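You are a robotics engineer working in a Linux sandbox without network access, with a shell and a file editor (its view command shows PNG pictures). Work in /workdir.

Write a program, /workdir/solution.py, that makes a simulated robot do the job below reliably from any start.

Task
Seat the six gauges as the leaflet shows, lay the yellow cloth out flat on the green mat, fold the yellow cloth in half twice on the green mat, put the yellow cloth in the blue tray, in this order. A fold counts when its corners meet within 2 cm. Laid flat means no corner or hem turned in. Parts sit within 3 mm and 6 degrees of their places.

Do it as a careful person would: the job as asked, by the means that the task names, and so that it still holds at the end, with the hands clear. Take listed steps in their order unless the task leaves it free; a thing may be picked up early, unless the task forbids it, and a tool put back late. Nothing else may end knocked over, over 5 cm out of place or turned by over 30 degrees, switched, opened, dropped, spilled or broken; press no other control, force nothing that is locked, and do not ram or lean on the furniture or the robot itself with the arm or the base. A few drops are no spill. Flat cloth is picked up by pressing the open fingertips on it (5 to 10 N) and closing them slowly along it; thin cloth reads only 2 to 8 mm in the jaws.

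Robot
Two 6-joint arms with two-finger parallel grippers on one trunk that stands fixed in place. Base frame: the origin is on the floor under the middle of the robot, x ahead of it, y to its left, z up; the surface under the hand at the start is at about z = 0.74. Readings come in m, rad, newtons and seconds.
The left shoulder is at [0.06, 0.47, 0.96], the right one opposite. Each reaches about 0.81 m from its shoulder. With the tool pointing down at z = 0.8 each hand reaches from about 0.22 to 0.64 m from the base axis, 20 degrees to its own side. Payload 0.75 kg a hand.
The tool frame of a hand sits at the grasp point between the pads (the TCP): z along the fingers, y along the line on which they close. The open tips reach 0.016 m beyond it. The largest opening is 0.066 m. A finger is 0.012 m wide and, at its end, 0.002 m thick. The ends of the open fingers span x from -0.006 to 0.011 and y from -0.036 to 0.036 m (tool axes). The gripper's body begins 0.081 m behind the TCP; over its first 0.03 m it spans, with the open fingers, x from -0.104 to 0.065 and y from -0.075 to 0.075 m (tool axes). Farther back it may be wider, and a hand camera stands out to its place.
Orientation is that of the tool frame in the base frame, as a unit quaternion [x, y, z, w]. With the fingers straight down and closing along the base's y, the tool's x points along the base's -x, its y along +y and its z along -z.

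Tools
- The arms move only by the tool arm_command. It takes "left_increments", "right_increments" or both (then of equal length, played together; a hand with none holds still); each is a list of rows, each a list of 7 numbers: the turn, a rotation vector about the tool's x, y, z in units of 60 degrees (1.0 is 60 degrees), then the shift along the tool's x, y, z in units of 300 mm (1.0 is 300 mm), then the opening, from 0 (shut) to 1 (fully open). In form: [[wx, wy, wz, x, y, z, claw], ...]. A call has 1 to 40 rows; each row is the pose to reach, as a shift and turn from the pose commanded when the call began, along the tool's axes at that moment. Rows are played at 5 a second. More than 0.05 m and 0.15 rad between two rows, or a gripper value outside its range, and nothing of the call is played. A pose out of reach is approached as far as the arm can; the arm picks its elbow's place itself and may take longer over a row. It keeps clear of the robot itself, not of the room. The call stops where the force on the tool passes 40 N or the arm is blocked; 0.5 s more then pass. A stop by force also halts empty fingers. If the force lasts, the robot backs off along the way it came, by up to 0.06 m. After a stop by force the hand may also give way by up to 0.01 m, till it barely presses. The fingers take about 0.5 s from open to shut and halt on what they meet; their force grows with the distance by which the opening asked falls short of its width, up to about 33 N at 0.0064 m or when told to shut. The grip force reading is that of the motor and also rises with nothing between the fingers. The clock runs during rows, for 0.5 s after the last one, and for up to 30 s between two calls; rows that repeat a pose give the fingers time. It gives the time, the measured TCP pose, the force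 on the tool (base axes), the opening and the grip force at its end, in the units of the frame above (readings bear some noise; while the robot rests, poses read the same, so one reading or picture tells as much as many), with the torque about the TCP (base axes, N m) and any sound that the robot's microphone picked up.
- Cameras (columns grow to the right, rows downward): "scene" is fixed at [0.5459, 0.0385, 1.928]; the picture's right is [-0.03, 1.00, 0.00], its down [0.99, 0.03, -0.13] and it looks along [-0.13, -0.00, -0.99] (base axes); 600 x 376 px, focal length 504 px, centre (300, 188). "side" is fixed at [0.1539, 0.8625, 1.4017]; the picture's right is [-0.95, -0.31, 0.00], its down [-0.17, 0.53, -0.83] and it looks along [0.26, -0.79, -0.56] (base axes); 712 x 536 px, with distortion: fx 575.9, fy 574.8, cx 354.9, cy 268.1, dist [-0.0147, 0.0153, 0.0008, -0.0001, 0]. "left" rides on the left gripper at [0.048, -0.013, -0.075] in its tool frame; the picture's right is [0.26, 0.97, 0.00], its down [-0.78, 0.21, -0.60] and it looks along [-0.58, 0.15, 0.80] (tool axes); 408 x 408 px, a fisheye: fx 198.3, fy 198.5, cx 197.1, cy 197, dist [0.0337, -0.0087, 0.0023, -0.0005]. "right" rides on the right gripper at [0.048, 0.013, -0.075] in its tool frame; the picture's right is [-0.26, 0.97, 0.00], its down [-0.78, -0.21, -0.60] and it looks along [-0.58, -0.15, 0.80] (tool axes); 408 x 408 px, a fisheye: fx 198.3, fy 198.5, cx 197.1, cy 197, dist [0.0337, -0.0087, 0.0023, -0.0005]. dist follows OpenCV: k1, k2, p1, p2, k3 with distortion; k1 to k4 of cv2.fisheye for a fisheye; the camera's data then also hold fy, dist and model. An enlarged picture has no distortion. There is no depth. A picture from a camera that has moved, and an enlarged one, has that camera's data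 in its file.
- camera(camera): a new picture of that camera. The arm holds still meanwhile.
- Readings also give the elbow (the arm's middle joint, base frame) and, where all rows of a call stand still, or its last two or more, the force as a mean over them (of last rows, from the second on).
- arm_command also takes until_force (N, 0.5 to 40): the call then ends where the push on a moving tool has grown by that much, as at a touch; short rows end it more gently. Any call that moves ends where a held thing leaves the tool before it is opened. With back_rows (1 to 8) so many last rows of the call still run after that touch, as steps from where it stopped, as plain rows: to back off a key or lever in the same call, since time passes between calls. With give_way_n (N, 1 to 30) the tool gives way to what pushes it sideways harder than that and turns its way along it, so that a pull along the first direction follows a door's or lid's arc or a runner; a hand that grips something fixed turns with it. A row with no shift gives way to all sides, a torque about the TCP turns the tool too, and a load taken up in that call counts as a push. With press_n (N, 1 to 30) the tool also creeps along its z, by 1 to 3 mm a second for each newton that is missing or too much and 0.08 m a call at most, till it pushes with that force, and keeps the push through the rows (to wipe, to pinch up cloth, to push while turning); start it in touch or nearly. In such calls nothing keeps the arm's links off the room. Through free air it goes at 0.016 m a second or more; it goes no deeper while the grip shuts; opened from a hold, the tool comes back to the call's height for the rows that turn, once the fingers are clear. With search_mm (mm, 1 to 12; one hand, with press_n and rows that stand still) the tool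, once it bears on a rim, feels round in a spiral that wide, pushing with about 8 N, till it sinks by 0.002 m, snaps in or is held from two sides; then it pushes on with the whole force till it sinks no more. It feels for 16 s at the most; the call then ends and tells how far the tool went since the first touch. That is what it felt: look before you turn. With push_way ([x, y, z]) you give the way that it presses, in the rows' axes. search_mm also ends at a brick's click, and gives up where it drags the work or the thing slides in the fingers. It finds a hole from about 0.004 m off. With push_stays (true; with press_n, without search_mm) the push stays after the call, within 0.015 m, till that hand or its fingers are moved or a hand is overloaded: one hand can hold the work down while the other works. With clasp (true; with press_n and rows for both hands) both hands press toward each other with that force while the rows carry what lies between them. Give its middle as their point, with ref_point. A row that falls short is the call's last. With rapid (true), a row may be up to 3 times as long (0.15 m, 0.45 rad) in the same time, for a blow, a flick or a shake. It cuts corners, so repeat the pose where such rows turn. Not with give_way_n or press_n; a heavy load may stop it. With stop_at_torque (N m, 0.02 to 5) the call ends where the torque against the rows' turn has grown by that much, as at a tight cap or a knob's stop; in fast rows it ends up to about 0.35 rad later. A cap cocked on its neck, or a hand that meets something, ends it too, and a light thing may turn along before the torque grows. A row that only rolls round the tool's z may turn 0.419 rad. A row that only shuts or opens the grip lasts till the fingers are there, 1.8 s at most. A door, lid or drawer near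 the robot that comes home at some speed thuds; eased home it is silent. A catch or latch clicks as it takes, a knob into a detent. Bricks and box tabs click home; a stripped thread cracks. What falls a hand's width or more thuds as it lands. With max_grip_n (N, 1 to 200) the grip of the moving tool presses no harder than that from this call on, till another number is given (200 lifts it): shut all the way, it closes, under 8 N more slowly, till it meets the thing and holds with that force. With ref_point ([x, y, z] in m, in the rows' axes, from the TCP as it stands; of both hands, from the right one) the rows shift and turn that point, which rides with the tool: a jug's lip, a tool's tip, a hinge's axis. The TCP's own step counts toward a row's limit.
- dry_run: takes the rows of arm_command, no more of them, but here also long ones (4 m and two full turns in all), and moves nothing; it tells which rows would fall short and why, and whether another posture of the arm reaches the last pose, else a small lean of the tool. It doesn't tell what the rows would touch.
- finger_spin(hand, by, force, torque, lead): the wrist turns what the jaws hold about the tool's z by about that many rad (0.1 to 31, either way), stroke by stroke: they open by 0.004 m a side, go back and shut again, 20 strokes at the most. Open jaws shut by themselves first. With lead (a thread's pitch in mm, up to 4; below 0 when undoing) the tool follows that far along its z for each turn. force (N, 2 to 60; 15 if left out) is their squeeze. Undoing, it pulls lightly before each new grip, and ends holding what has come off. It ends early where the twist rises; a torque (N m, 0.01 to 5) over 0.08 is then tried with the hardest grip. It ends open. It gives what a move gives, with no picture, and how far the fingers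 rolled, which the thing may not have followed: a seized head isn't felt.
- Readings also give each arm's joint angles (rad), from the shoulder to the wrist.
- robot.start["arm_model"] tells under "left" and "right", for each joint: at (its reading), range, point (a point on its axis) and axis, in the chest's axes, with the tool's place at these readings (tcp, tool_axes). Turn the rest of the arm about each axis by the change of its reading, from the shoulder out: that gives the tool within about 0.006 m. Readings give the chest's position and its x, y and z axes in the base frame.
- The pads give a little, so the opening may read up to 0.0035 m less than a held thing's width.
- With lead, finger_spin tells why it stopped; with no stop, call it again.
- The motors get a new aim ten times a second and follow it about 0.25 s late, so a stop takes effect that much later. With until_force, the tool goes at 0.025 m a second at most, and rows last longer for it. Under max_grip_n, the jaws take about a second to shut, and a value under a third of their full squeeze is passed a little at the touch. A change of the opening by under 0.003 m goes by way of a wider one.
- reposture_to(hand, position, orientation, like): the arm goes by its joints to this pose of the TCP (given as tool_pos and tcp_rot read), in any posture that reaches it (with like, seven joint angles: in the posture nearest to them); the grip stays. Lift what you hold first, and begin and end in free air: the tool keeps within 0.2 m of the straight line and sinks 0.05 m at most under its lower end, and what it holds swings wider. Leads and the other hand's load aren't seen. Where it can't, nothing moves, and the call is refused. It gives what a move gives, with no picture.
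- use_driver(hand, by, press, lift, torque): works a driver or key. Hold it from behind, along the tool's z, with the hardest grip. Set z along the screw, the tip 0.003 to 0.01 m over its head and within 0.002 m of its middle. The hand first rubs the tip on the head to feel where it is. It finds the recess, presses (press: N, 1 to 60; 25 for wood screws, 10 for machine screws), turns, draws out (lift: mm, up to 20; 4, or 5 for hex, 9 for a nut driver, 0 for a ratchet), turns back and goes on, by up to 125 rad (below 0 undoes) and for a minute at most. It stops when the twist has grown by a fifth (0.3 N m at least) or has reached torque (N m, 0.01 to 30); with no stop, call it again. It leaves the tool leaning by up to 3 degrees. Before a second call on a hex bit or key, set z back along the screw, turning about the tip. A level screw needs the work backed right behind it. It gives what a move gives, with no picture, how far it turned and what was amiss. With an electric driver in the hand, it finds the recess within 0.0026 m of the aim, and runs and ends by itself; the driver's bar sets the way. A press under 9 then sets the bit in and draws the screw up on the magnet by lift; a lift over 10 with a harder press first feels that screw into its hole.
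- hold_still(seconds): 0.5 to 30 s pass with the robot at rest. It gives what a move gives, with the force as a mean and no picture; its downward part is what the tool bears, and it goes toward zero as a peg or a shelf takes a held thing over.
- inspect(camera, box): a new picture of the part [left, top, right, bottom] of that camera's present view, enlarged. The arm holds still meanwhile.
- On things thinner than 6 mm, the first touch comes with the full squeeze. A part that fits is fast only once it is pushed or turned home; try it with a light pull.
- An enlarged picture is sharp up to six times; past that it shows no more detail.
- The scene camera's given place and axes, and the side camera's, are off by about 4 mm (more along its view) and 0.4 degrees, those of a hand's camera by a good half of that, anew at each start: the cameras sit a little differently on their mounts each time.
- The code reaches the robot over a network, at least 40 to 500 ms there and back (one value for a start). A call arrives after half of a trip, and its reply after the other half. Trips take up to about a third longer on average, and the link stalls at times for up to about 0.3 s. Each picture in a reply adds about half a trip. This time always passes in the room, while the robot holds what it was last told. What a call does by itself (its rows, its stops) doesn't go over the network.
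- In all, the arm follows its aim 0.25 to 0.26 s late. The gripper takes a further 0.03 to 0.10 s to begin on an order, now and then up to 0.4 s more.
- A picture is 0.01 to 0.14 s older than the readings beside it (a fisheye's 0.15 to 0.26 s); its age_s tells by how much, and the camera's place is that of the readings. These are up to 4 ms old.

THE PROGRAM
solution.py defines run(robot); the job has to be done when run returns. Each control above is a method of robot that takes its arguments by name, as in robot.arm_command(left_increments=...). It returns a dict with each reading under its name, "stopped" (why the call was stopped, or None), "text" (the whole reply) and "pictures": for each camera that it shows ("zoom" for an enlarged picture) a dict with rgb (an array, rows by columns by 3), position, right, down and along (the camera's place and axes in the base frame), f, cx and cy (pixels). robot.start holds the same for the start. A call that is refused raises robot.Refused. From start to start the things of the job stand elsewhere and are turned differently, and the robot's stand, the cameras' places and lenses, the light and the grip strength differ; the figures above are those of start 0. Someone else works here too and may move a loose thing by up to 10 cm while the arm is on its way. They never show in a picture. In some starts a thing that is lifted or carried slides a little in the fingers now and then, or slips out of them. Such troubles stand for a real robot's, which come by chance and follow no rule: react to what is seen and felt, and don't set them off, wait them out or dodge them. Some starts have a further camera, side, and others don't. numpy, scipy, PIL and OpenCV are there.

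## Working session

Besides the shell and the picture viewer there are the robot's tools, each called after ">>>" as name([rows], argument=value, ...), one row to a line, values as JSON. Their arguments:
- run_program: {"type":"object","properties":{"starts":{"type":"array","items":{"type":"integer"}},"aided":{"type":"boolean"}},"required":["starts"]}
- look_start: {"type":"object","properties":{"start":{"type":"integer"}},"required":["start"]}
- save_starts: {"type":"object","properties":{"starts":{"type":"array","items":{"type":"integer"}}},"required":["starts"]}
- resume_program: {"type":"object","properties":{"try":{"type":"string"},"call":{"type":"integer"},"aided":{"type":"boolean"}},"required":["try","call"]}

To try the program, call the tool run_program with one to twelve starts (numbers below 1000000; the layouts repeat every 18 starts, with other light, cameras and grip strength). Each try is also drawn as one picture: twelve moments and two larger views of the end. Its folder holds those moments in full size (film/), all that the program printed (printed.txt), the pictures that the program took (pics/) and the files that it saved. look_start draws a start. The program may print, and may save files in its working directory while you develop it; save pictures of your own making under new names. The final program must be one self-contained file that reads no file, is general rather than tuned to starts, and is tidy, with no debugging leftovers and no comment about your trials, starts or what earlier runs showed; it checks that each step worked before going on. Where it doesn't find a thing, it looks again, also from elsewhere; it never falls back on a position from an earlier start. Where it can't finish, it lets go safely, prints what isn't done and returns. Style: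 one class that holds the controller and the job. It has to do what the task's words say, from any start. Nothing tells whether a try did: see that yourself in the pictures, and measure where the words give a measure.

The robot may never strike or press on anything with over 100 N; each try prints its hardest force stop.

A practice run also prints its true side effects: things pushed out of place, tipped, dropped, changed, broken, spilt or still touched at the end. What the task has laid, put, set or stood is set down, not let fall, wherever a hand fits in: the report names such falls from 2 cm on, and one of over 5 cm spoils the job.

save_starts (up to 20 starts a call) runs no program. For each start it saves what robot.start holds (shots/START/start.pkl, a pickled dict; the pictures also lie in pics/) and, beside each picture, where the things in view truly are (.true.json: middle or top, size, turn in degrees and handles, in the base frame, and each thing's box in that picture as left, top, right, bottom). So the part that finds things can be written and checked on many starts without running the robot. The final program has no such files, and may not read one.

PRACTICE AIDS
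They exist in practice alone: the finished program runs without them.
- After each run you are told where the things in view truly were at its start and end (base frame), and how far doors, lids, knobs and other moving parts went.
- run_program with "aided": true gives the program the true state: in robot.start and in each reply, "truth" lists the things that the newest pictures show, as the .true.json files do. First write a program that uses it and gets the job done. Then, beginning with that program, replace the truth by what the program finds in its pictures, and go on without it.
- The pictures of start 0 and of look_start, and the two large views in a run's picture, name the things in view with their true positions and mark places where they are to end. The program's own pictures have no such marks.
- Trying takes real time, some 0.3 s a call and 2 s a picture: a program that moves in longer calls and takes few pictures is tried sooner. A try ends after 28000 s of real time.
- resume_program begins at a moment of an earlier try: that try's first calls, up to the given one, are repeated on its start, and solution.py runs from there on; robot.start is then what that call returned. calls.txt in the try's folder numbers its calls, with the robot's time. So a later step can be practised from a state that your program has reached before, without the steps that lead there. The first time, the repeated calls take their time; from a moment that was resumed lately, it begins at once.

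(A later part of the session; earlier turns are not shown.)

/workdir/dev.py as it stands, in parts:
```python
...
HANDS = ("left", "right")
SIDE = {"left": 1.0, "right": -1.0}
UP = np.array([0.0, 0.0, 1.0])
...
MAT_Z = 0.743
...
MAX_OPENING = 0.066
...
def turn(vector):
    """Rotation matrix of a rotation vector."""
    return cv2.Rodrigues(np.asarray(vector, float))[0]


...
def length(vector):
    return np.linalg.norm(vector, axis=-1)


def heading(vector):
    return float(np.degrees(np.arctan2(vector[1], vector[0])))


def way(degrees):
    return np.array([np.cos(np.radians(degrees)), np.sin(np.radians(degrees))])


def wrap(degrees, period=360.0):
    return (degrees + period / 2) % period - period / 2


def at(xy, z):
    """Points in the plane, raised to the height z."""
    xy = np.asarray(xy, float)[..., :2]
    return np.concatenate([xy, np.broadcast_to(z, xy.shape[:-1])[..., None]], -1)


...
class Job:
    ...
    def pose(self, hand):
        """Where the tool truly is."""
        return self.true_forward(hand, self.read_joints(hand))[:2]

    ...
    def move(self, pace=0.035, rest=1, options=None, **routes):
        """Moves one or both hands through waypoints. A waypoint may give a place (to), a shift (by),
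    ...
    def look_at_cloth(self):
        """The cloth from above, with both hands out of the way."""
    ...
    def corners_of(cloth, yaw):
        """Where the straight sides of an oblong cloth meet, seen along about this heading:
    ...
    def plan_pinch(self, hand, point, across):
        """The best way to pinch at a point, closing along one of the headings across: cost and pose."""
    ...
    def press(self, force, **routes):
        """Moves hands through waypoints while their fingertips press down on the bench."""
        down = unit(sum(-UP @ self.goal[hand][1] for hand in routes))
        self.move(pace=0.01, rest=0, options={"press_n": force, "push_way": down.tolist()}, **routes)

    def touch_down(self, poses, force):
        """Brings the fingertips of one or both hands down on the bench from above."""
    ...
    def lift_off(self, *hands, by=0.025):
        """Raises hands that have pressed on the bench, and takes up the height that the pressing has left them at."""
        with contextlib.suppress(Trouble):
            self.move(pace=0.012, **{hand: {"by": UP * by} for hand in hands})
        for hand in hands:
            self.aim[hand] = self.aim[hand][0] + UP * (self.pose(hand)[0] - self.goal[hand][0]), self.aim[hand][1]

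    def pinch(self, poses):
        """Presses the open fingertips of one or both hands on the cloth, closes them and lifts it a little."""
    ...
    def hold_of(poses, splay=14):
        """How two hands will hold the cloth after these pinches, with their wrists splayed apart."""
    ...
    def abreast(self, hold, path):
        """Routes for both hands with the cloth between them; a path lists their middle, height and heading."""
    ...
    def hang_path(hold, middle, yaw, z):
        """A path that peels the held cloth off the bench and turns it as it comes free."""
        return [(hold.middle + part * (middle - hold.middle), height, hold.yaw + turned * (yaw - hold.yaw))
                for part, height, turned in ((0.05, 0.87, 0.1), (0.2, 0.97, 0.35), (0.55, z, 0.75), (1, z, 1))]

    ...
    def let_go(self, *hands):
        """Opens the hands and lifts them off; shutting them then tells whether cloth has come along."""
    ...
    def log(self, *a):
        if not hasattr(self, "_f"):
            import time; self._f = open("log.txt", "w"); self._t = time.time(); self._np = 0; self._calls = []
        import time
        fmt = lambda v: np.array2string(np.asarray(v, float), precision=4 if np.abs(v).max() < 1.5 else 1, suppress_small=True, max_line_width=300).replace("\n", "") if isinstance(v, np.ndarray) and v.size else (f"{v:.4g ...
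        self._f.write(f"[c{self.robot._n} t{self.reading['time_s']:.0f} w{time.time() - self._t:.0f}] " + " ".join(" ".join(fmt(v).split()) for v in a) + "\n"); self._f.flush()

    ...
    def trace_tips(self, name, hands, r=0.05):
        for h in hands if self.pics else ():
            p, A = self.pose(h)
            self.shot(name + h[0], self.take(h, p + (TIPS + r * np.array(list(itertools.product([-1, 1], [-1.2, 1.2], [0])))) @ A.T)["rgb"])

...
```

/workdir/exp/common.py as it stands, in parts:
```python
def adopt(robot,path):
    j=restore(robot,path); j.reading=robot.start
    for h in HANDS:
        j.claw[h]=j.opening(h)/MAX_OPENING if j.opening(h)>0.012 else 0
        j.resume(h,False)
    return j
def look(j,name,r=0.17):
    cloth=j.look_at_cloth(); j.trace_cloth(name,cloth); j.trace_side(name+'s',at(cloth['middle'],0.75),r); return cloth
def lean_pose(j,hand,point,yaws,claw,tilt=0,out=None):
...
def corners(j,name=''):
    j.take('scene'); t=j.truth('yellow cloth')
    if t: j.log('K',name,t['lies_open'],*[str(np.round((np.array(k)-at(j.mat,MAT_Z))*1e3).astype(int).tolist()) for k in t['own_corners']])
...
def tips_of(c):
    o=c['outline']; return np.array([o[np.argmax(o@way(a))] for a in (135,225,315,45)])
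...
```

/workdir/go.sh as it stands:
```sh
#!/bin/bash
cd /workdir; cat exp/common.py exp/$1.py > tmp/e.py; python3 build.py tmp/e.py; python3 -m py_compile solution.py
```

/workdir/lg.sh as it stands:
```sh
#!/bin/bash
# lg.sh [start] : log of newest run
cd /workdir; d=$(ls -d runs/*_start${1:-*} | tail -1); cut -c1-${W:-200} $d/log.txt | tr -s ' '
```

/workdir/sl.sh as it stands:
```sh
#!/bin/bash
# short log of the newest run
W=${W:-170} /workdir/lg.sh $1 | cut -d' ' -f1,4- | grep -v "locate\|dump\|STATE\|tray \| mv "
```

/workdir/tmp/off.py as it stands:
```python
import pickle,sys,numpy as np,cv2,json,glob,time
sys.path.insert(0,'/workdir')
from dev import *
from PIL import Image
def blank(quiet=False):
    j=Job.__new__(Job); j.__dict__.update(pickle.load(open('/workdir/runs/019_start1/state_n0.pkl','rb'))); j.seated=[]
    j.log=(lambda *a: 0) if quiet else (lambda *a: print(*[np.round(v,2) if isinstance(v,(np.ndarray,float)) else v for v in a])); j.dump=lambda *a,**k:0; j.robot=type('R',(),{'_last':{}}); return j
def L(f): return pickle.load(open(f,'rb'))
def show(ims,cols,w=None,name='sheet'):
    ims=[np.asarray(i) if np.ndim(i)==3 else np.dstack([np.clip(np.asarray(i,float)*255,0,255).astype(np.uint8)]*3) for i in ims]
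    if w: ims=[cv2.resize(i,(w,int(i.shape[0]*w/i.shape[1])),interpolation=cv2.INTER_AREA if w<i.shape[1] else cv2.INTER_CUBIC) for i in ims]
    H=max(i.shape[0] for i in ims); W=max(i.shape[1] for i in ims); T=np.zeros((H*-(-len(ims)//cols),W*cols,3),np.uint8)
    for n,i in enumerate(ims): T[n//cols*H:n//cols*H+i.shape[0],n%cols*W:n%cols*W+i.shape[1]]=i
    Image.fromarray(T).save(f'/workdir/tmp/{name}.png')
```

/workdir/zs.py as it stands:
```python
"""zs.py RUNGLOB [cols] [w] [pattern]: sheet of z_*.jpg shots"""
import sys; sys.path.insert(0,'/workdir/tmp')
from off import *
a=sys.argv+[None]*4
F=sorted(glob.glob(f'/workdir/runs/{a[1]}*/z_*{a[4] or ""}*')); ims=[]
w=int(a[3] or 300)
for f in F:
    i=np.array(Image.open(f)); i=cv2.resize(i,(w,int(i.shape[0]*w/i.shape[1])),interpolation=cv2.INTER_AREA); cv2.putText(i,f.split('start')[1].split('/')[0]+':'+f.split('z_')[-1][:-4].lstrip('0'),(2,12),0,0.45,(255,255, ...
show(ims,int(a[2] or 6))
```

View /workdir/tmp/sheet.png

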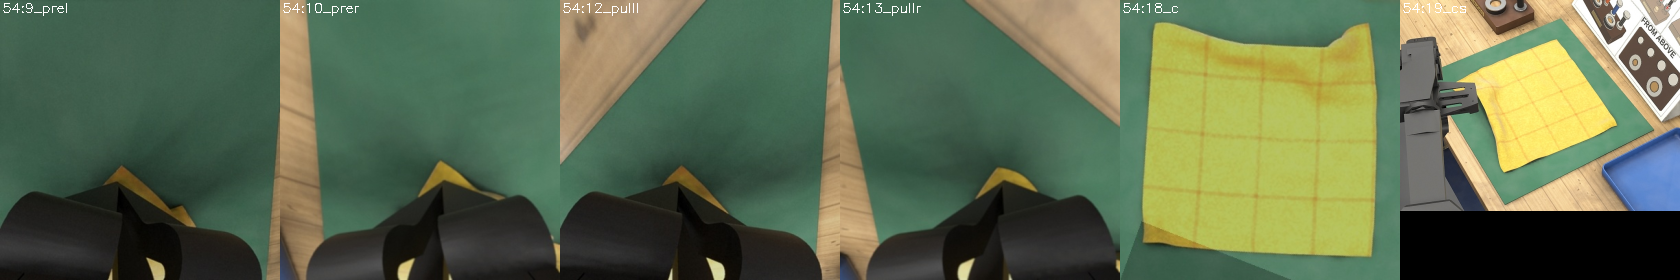

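```bash
cd /workdir && cat >> exp/common.py <<'EOF'
def pull(j,c,k,by,op=0.04,inset=0.005,side=0.008,full=0.302):
    yaw0=wrap(heading(k[0]-k[1])-90); poses={}; X,Y=way(yaw0),way(yaw0+90); o=c['outline']
    for h,t in zip(HANDS,k):
        ends=[]
        for s in side,side+op:
            near=o[np.abs((o-t)@Y*SIDE[h]+s)<0.002]; ends.append(near[np.argmin(near@X)]+inset*X)
        yaw=wrap(heading((ends[0]-ends[1])*SIDE[h])-90); p=np.mean(ends,0)+0.006*way(yaw)
        poses[h]=lean_pose(j,h,p,[yaw],op); j.log(h,yaw)
    j.touch_down(poses,4); j.trace_tips('pre',HANDS)
    gap=lambda: (j.pose('left')[0]-j.pose('right')[0])[:2]@Y
    want=gap()+full-length(k[0]-k[1])
    for n in range(4):
        short=want-gap(); j.log('short',short)
        if short<0.001: break
        j.press(4,**{h:{'by':at(SIDE[h]*Y*(short/2+0.002),0),'rows':3} for h in HANDS})
    corners(j,'taut'); j.trace_tips('taut',HANDS)
    j.press(4,**{h:{'by':at(-by*X,0)} for h in HANDS}); j.trace_tips('pull',HANDS); j.log('short',want-gap())
    j.lift_off(*HANDS,by=0.06)
def ridge_lay(j,k,inset=0.045,op=0.044,side=0.012,back=0.05):
    poses={}; yaw0=wrap(heading(k[0]-k[1])-90)
    for h,c in zip(HANDS,k):
        p=c+(inset+op/2)*way(yaw0)-SIDE[h]*side*way(yaw0+90)
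        poses[h]=dict(j.plan_pinch(h,p,[(yaw0,0)])[1],claw=op/MAX_OPENING)
    hold=j.hold_of(poses)._replace(axes={h:turn(-UP*np.radians(yaw0))@poses[h]['axes'] for h in HANDS})
    hold=hold._replace(span=hold.span+0.004); drop=0.295-inset-op; X=np.array([1.,0])
    y=j.mat[1]; far=np.array([j.mat[0]+0.165,y]); near=np.array([j.mat[0]+0.125-drop+0.03,y])
    j.pinch(poses)
    j.move(pace=0.03,rest=4,**j.abreast(hold,j.hang_path(hold,far,0,MAT_Z+drop+0.045))); corners(j,'hang')
    h0=inset+0.035
    path=[(far+(near-far)*a,MAT_Z+h0+(drop-h0)*b,0) for a,b in ((0.05,1),(0.35,0.8),(0.65,0.45),(0.9,0.1),(1,0))]
    j.move(pace=0.02,**j.abreast(hold,path)); corners(j,'low')
    j.move(pace=0.01,**j.abreast(hold,[(near+back*a*X,MAT_Z+h0*b,0) for a,b in ((0.4,0.75),(0.8,0.45),(1,0.15))]))
    j.let_go(*HANDS)
EOF
cat > exp/e26.py <<'EOF'
def run(robot):
    j=adopt(robot,'/workdir/runs/048_start54/state_flat.pkl'); j.pics=True
    c=j.look_at_cloth(); k=j.corners_of(c,0); corners(j)
    j.pics=False; ridge_lay(j,k); j.pics=True
    c=look(j,'b'); corners(j); k=tips_of(c)
    pull(j,c,k,0.325-(k[2:,0].mean()-k[:2,0].mean()))
    c=look(j,'c'); corners(j)
EOF
./go.sh e26
```

```text
(no output)
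```

>>> resume_program(try="048_start54", call=241, aided=true)

```text
start 54: the program ran to its end; ended at 451 s after 49 calls; force stops 0; side effects: none; picture: runs/058_start54/film.png
truly, at the start (base frame, m): green plug gauge middle [0.396, 0.455, 0.778], turned 117.0 degrees; orange plug gauge middle [0.448, 0.182, 0.778], turned -88.0 degrees; blue plug gauge middle [0.429, 0.287, 0.778], turned 132.0 degrees; black plug gauge middle [0.367, 0.279, 0.778], turned -102.0 degrees; small ring gauge middle [0.382, 0.208, 0.748], turned -111.0 degrees; large ring gauge middle [0.416, 0.368, 0.75], turned -20.0 degrees; yellow cloth middle [0.371, -0.418, 0.763], its own corners [[0.287, -0.414, 0.754], [0.326, -0.486, 0.742], [0.335, -0.471, 0.775], [0.435, -0.321, 0.741]], 20% lying open; green mat top [0.461, -0.03, 0.743], turned 90.0 degrees; cloth tray top [0.586, -0.365, 0.744], turned -90.0 degrees; gauge stand middle [0.536, 0.305, 0.762], turned -90.0 degrees; blue tray middle [0.586, -0.365, 0.755], turned -90.0 degrees; leaflet middle [0.784, -0.017, 0.873], turned -93.0 degrees
truly, at the end (base frame, m): green plug gauge middle [0.562, 0.38, 0.792], turned 107.0 degrees; orange plug gauge middle [0.563, 0.332, 0.792], turned -66.0 degrees; blue plug gauge middle [0.564, 0.282, 0.792], turned 148.0 degrees; black plug gauge middle [0.565, 0.23, 0.792], turned -34.0 degrees; small ring gauge middle [0.508, 0.351, 0.778], turned -126.0 degrees; large ring gauge middle [0.51, 0.259, 0.78], turned 10.0 degrees; yellow cloth middle [0.445, -0.049, 0.746], its own corners [[0.415, 0.084, 0.744], [0.593, 0.092, 0.744], [0.573, -0.195, 0.744], [0.278, -0.179, 0.744]], 84% lying open; green mat top [0.461, -0.03, 0.743], turned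 90.0 degrees; cloth tray top [0.586, -0.365, 0.744], turned -90.0 degrees
```

```bash
cd /workdir && ./sl.sh; python3 zs.py 058 5 300
```

```text
[c4 K 0.96 [-139, 158, 7] [155, 139, 1] [133, -135, 4] [-150, -134, 1]
[c12 PINCH 2.3mm 27.6N 2.6mm 25.1N
[c14 K hang 0.14 [144, 138, 206] [189, 145, 30] [180, -140, 34] [175, -131, 200]
[c16 K low 0.69 [-65, 147, 34] [151, 139, 1] [134, -148, 1] [-44, -140, 32]
[c22 CLOTH b area 0.6151 rect [191.8 302.8] -4 mid [ 0.0479 -0.0046]
[c22 TRUE 0.63 0.76 gaps [186. 337. 282. 287. 343. 188.] z [6. 1. 1. 4.]
[c25 K 0.63 [-35, 145, 6] [151, 139, 1] [134, -147, 1] [-54, -136, 4]
[c25 left 0.06883
[c25 right -6.816
[c32 short 0.01824
[c33 short 0.01431
[c34 short 0.009547
[c35 short 0.008328
[c37 K taut 0.64 [-31, 155, 0] [151, 139, 1] [134, -147, 1] [-55, -145, 0]
[c42 short -0.03464
[c47 CLOTH c area 0.8247 rect [295.4 304.2] -3 mid [-0.0032 -0.0245]
[c47 TRUE 0.84 0.765 gaps [178. 321. 297. 288. 416. 295.] z [1. 1. 1. 1.]
[c49 K 0.84 [-43, 117, 1] [135, 125, 1] [115, -162, 1] [-180, -146, 1]
```

View /workdir/tmp/sheet.png

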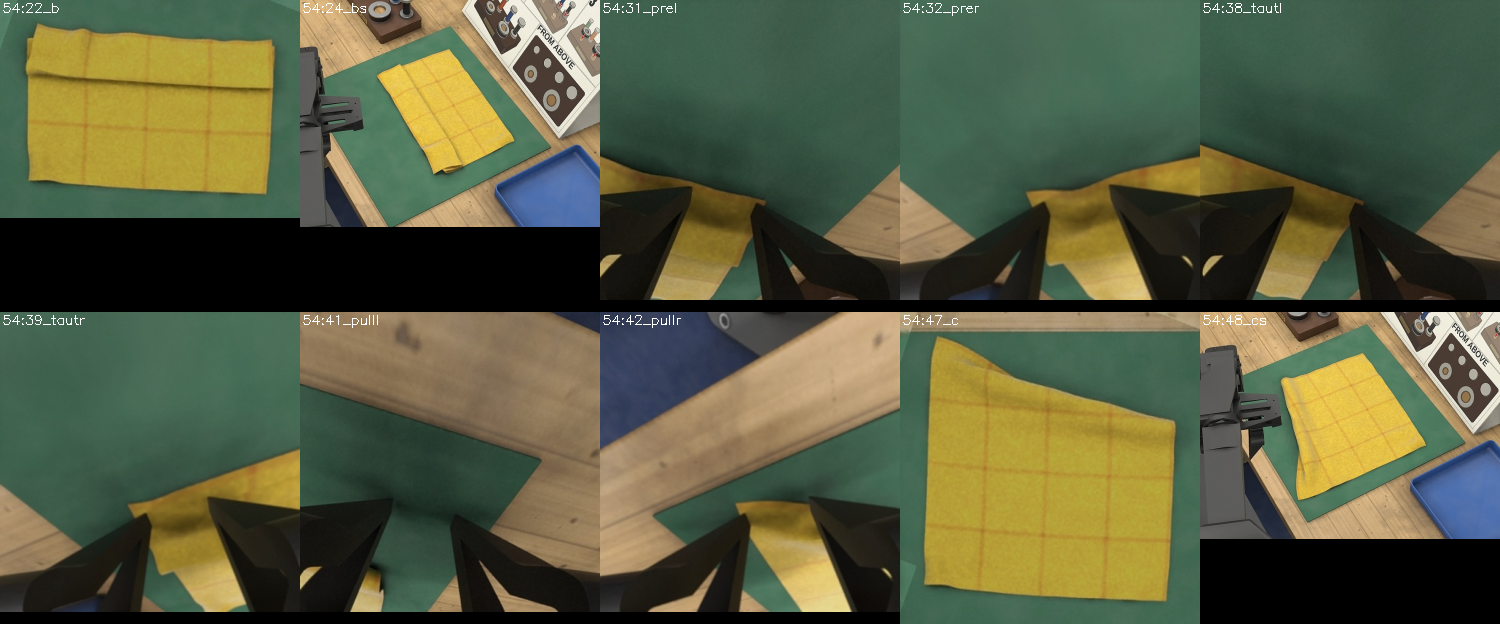

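```bash
cd /workdir && python3 - <<'EOF'
s=open('exp/common.py').read()
i=s.rindex("    want=gap()+full"); k=s.index("    j.lift_off(*HANDS,by=0.06)",i)
s=s[:i]+'''    more=full-length(k[0]-k[1]); want=gap()+more
    j.press(4,**{h:[{'by':at(SIDE[h]*Y*more/2-0.02*X,0)},{'by':at(-(by-0.02)*X,0)}] for h in HANDS}); j.trace_tips('pull',HANDS); j.log('short',want-gap()); corners(j,'pulled')
'''+s[k:]
s=s.replace("side=0.008,full=0.302","side=0.01,full=0.304")
open('exp/common.py','w').write(s)
EOF
sed -i 's/ridge_lay(j,k);/ridge_lay(j,k,0.05,back=0.028);/; s/0.325-/0.33-/' exp/e26.py; ./go.sh e26
```

```text
(no output)
```

>>> resume_program(try="048_start54", call=241, aided=true)

```text
start 54: the program ran to its end; ended at 451 s after 42 calls; force stops 0; side effects: none; picture: runs/059_start54/film.png
truly, at the start (base frame, m): green plug gauge middle [0.396, 0.455, 0.778], turned 117.0 degrees; orange plug gauge middle [0.448, 0.182, 0.778], turned -88.0 degrees; blue plug gauge middle [0.429, 0.287, 0.778], turned 132.0 degrees; black plug gauge middle [0.367, 0.279, 0.778], turned -102.0 degrees; small ring gauge middle [0.382, 0.208, 0.748], turned -111.0 degrees; large ring gauge middle [0.416, 0.368, 0.75], turned -20.0 degrees; yellow cloth middle [0.371, -0.418, 0.763], its own corners [[0.287, -0.414, 0.754], [0.326, -0.486, 0.742], [0.335, -0.471, 0.775], [0.435, -0.321, 0.741]], 20% lying open; green mat top [0.461, -0.03, 0.743], turned 90.0 degrees; cloth tray top [0.586, -0.365, 0.744], turned -90.0 degrees; gauge stand middle [0.536, 0.305, 0.762], turned -90.0 degrees; blue tray middle [0.586, -0.365, 0.755], turned -90.0 degrees; leaflet middle [0.784, -0.017, 0.873], turned -93.0 degrees
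truly, at the end (base frame, m): green plug gauge middle [0.562, 0.38, 0.792], turned 107.0 degrees; orange plug gauge middle [0.563, 0.332, 0.792], turned -66.0 degrees; blue plug gauge middle [0.564, 0.282, 0.792], turned 148.0 degrees; black plug gauge middle [0.565, 0.23, 0.792], turned -34.0 degrees; small ring gauge middle [0.508, 0.351, 0.778], turned -126.0 degrees; large ring gauge middle [0.51, 0.259, 0.78], turned 10.0 degrees; yellow cloth middle [0.488, -0.023, 0.747], its own corners [[0.378, 0.114, 0.744], [0.596, 0.126, 0.744], [0.61, -0.156, 0.744], [0.444, -0.163, 0.744]], 67% lying open; green mat top [0.461, -0.03, 0.743], turned 90.0 degrees; cloth tray top [0.586, -0.365, 0.744], turned -90.0 degrees
```

```bash
cd /workdir && ./sl.sh; python3 zs.py 059 4 300
```

```text
[c4 K 0.96 [-139, 158, 7] [155, 139, 1] [133, -135, 4] [-150, -134, 1]
[c12 PINCH 2.3mm 27.2N 2.3mm 27.4N
[c14 K hang 0.15 [153, 144, 194] [187, 155, 41] [204, -122, 24] [180, -135, 195]
[c16 K low 0.68 [-76, 142, 54] [138, 159, 1] [152, -123, 1] [-35, -141, 37]
[c22 CLOTH b area 0.5798 rect [186. 298.3] 4 mid [0.0533 0.0108]
[c22 TRUE 0.59 0.783 gaps [183. 337. 285. 282. 328. 164.] z [1. 1. 1. 1.]
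[c25 K 0.59 [-45, 150, 1] [138, 159, 1] [152, -123, 1] [-12, -133, 1]
[c25 left 6.909
[c25 right -4.636
[c35 short 0.009305
[c36 K pulled 0.67 [-80, 147, 1] [138, 159, 1] [152, -123, 1] [-14, -130, 1]
[c40 CLOTH c area 0.6523 rect [224.1 297.1] 4 mid [0.0412 0.015 ]
[c40 TRUE 0.67 0.772 gaps [218. 356. 285. 282. 327. 166.] z [1. 1. 1. 1.]
[c42 K 0.67 [-80, 147, 1] [138, 159, 1] [152, -123, 1] [-14, -130, 1]
```

View /workdir/tmp/sheet.png

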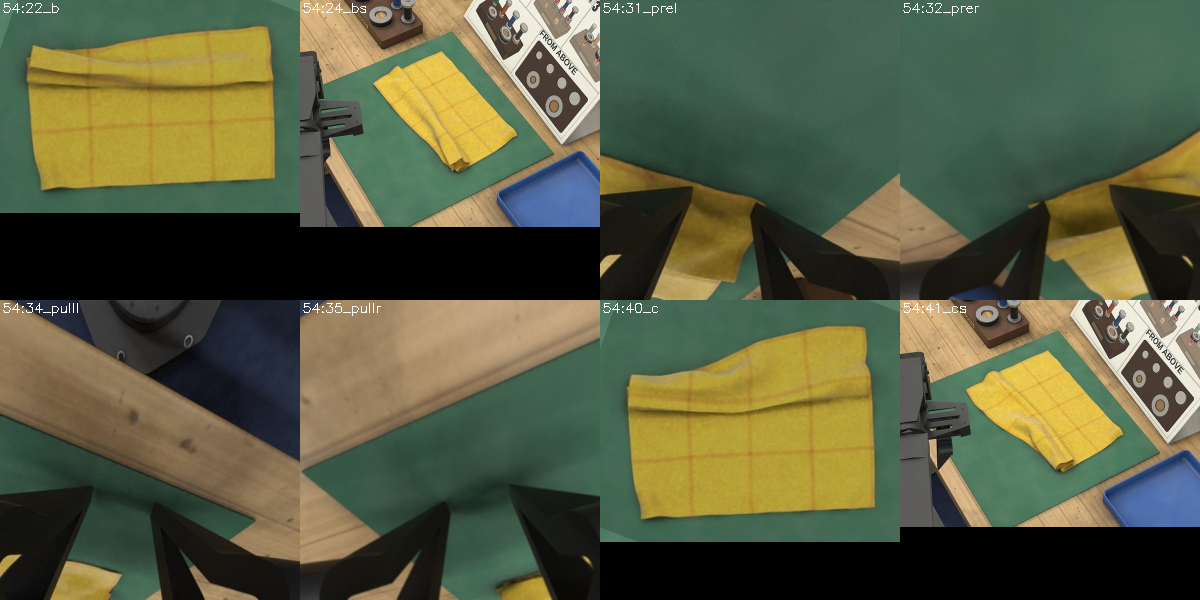

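```bash
cd /workdir && cat > exp/e27.py <<'EOF'
def run(robot):
    j=adopt(robot,'/workdir/runs/059_start54/state_b.pkl'); j.pics=True
    c=j.look_at_cloth(); k=tips_of(c); corners(j)
    pull(j,c,k,0.335-(k[2:,0].mean()-k[:2,0].mean()),inset=0.012,side=0.013)
    c=look(j,'c'); corners(j)
EOF
./go.sh e27
```

```text
(no output)
```

>>> resume_program(try="059_start54", call=266, aided=true)

```text
start 54: the program ran to its end; ended at 452 s after 22 calls; force stops 0; side effects: none; picture: runs/060_start54/film.png
truly, at the start (base frame, m): green plug gauge middle [0.396, 0.455, 0.778], turned 117.0 degrees; orange plug gauge middle [0.448, 0.182, 0.778], turned -88.0 degrees; blue plug gauge middle [0.429, 0.287, 0.778], turned 132.0 degrees; black plug gauge middle [0.367, 0.279, 0.778], turned -102.0 degrees; small ring gauge middle [0.382, 0.208, 0.748], turned -111.0 degrees; large ring gauge middle [0.416, 0.368, 0.75], turned -20.0 degrees; yellow cloth middle [0.371, -0.418, 0.763], its own corners [[0.287, -0.414, 0.754], [0.326, -0.486, 0.742], [0.335, -0.471, 0.775], [0.435, -0.321, 0.741]], 20% lying open; green mat top [0.461, -0.03, 0.743], turned 90.0 degrees; cloth tray top [0.586, -0.365, 0.744], turned -90.0 degrees; gauge stand middle [0.536, 0.305, 0.762], turned -90.0 degrees; blue tray middle [0.586, -0.365, 0.755], turned -90.0 degrees; leaflet middle [0.784, -0.017, 0.873], turned -93.0 degrees
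truly, at the end (base frame, m): green plug gauge middle [0.562, 0.38, 0.792], turned 107.0 degrees; orange plug gauge middle [0.563, 0.332, 0.792], turned -66.0 degrees; blue plug gauge middle [0.564, 0.282, 0.792], turned 148.0 degrees; black plug gauge middle [0.565, 0.23, 0.792], turned -34.0 degrees; small ring gauge middle [0.508, 0.351, 0.778], turned -126.0 degrees; large ring gauge middle [0.51, 0.259, 0.78], turned 10.0 degrees; yellow cloth middle [0.448, -0.017, 0.746], its own corners [[0.272, 0.107, 0.744], [0.568, 0.138, 0.744], [0.604, -0.146, 0.744], [0.429, -0.141, 0.744]], 84% lying open; green mat top [0.461, -0.03, 0.743], turned 90.0 degrees; cloth tray top [0.586, -0.365, 0.744], turned -90.0 degrees
```

```bash
cd /workdir && W=190 ./lg.sh | cut -d' ' -f1,4- | grep -v "locate\|dump\|STATE\|tray "; python3 zs.py 060 6 260
```

```text
[c3 K 0.59 [-45, 150, 1] [138, 159, 1] [152, -123, 1] [-12, -133, 1]
[c3 left 7.102
[c3 right -2.802
[c4 mv 16 l:[0.424,0.079,0.794] e[-5.3,-2.5,0.1] F[4,-2,5] w40.3 g0.0 r:[0.448,-0.135,0.792] e[-5.4,1.4,-2.4] F[4,5,6] w39.9 g0.0
[c7 mv 4 l:[0.426,0.079,0.765] e[-2.8,-2.1,0.9] F[3,-4,5] w40.3 g0.1 r:[0.452,-0.135,0.766] e[-1.3,0.8,1.7] F[-13,-11,6] w39.9 g0.0
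[c8 mv 5 l:[0.427,0.079,0.762] e[-2.1,-1.9,-2.4] F[-9,7,13] w39.9 g1.0 r:[0.453,-0.135,0.765] e[-0.4,1.0,0.7] F[-10,-9,10] w40.3 g0.1 {'press_n': 4, 'push_way': [0.1391731009599958
[c11 mv 17 l:[0.289,0.071,0.763] e[17.5,-6.7,-1.6] F[16,-11,10] w39.6 g0.0 r:[0.319,-0.152,0.763] e[20.5,6.1,-1.3] F[21,10,10] w39.9 g0.0 {'press_n': 4, 'push_way': [0.139173100959
[c13 short 0.009821
[c14 K pulled 0.83 [-178, 139, 1] [118, 167, 1] [148, -119, 1] [-26, -113, 1]
[c15 mv 6 l:[0.272,0.078,0.802] e[-0.0,-0.2,-22.4] F[1,-1,-8] w39.6 g0.0 r:[0.3,-0.158,0.802] e[1.4,0.1,-21.9] F[1,1,-10] w39.9 g0.1
[c16 mv 16 l:[0.153,0.223,1.06] e[2.9,3.0,0.4] F[5,-7,2] w39.6 g0.1 r:[0.154,-0.227,1.062] e[4.4,-6.6,2.3] F[6,14,6] w39.9 g0.0
[c19 CLOTH c area 0.822 rect [297.2 300.8] 7 mid [-0.0027 0.0212]
[c19 TRUE 0.84 0.771 gaps [298. 417. 294. 286. 312. 175.] z [1. 1. 1. 1.]
[c22 K 0.84 [-186, 140, 1] [110, 171, 1] [146, -113, 1] [-29, -108, 1]
```

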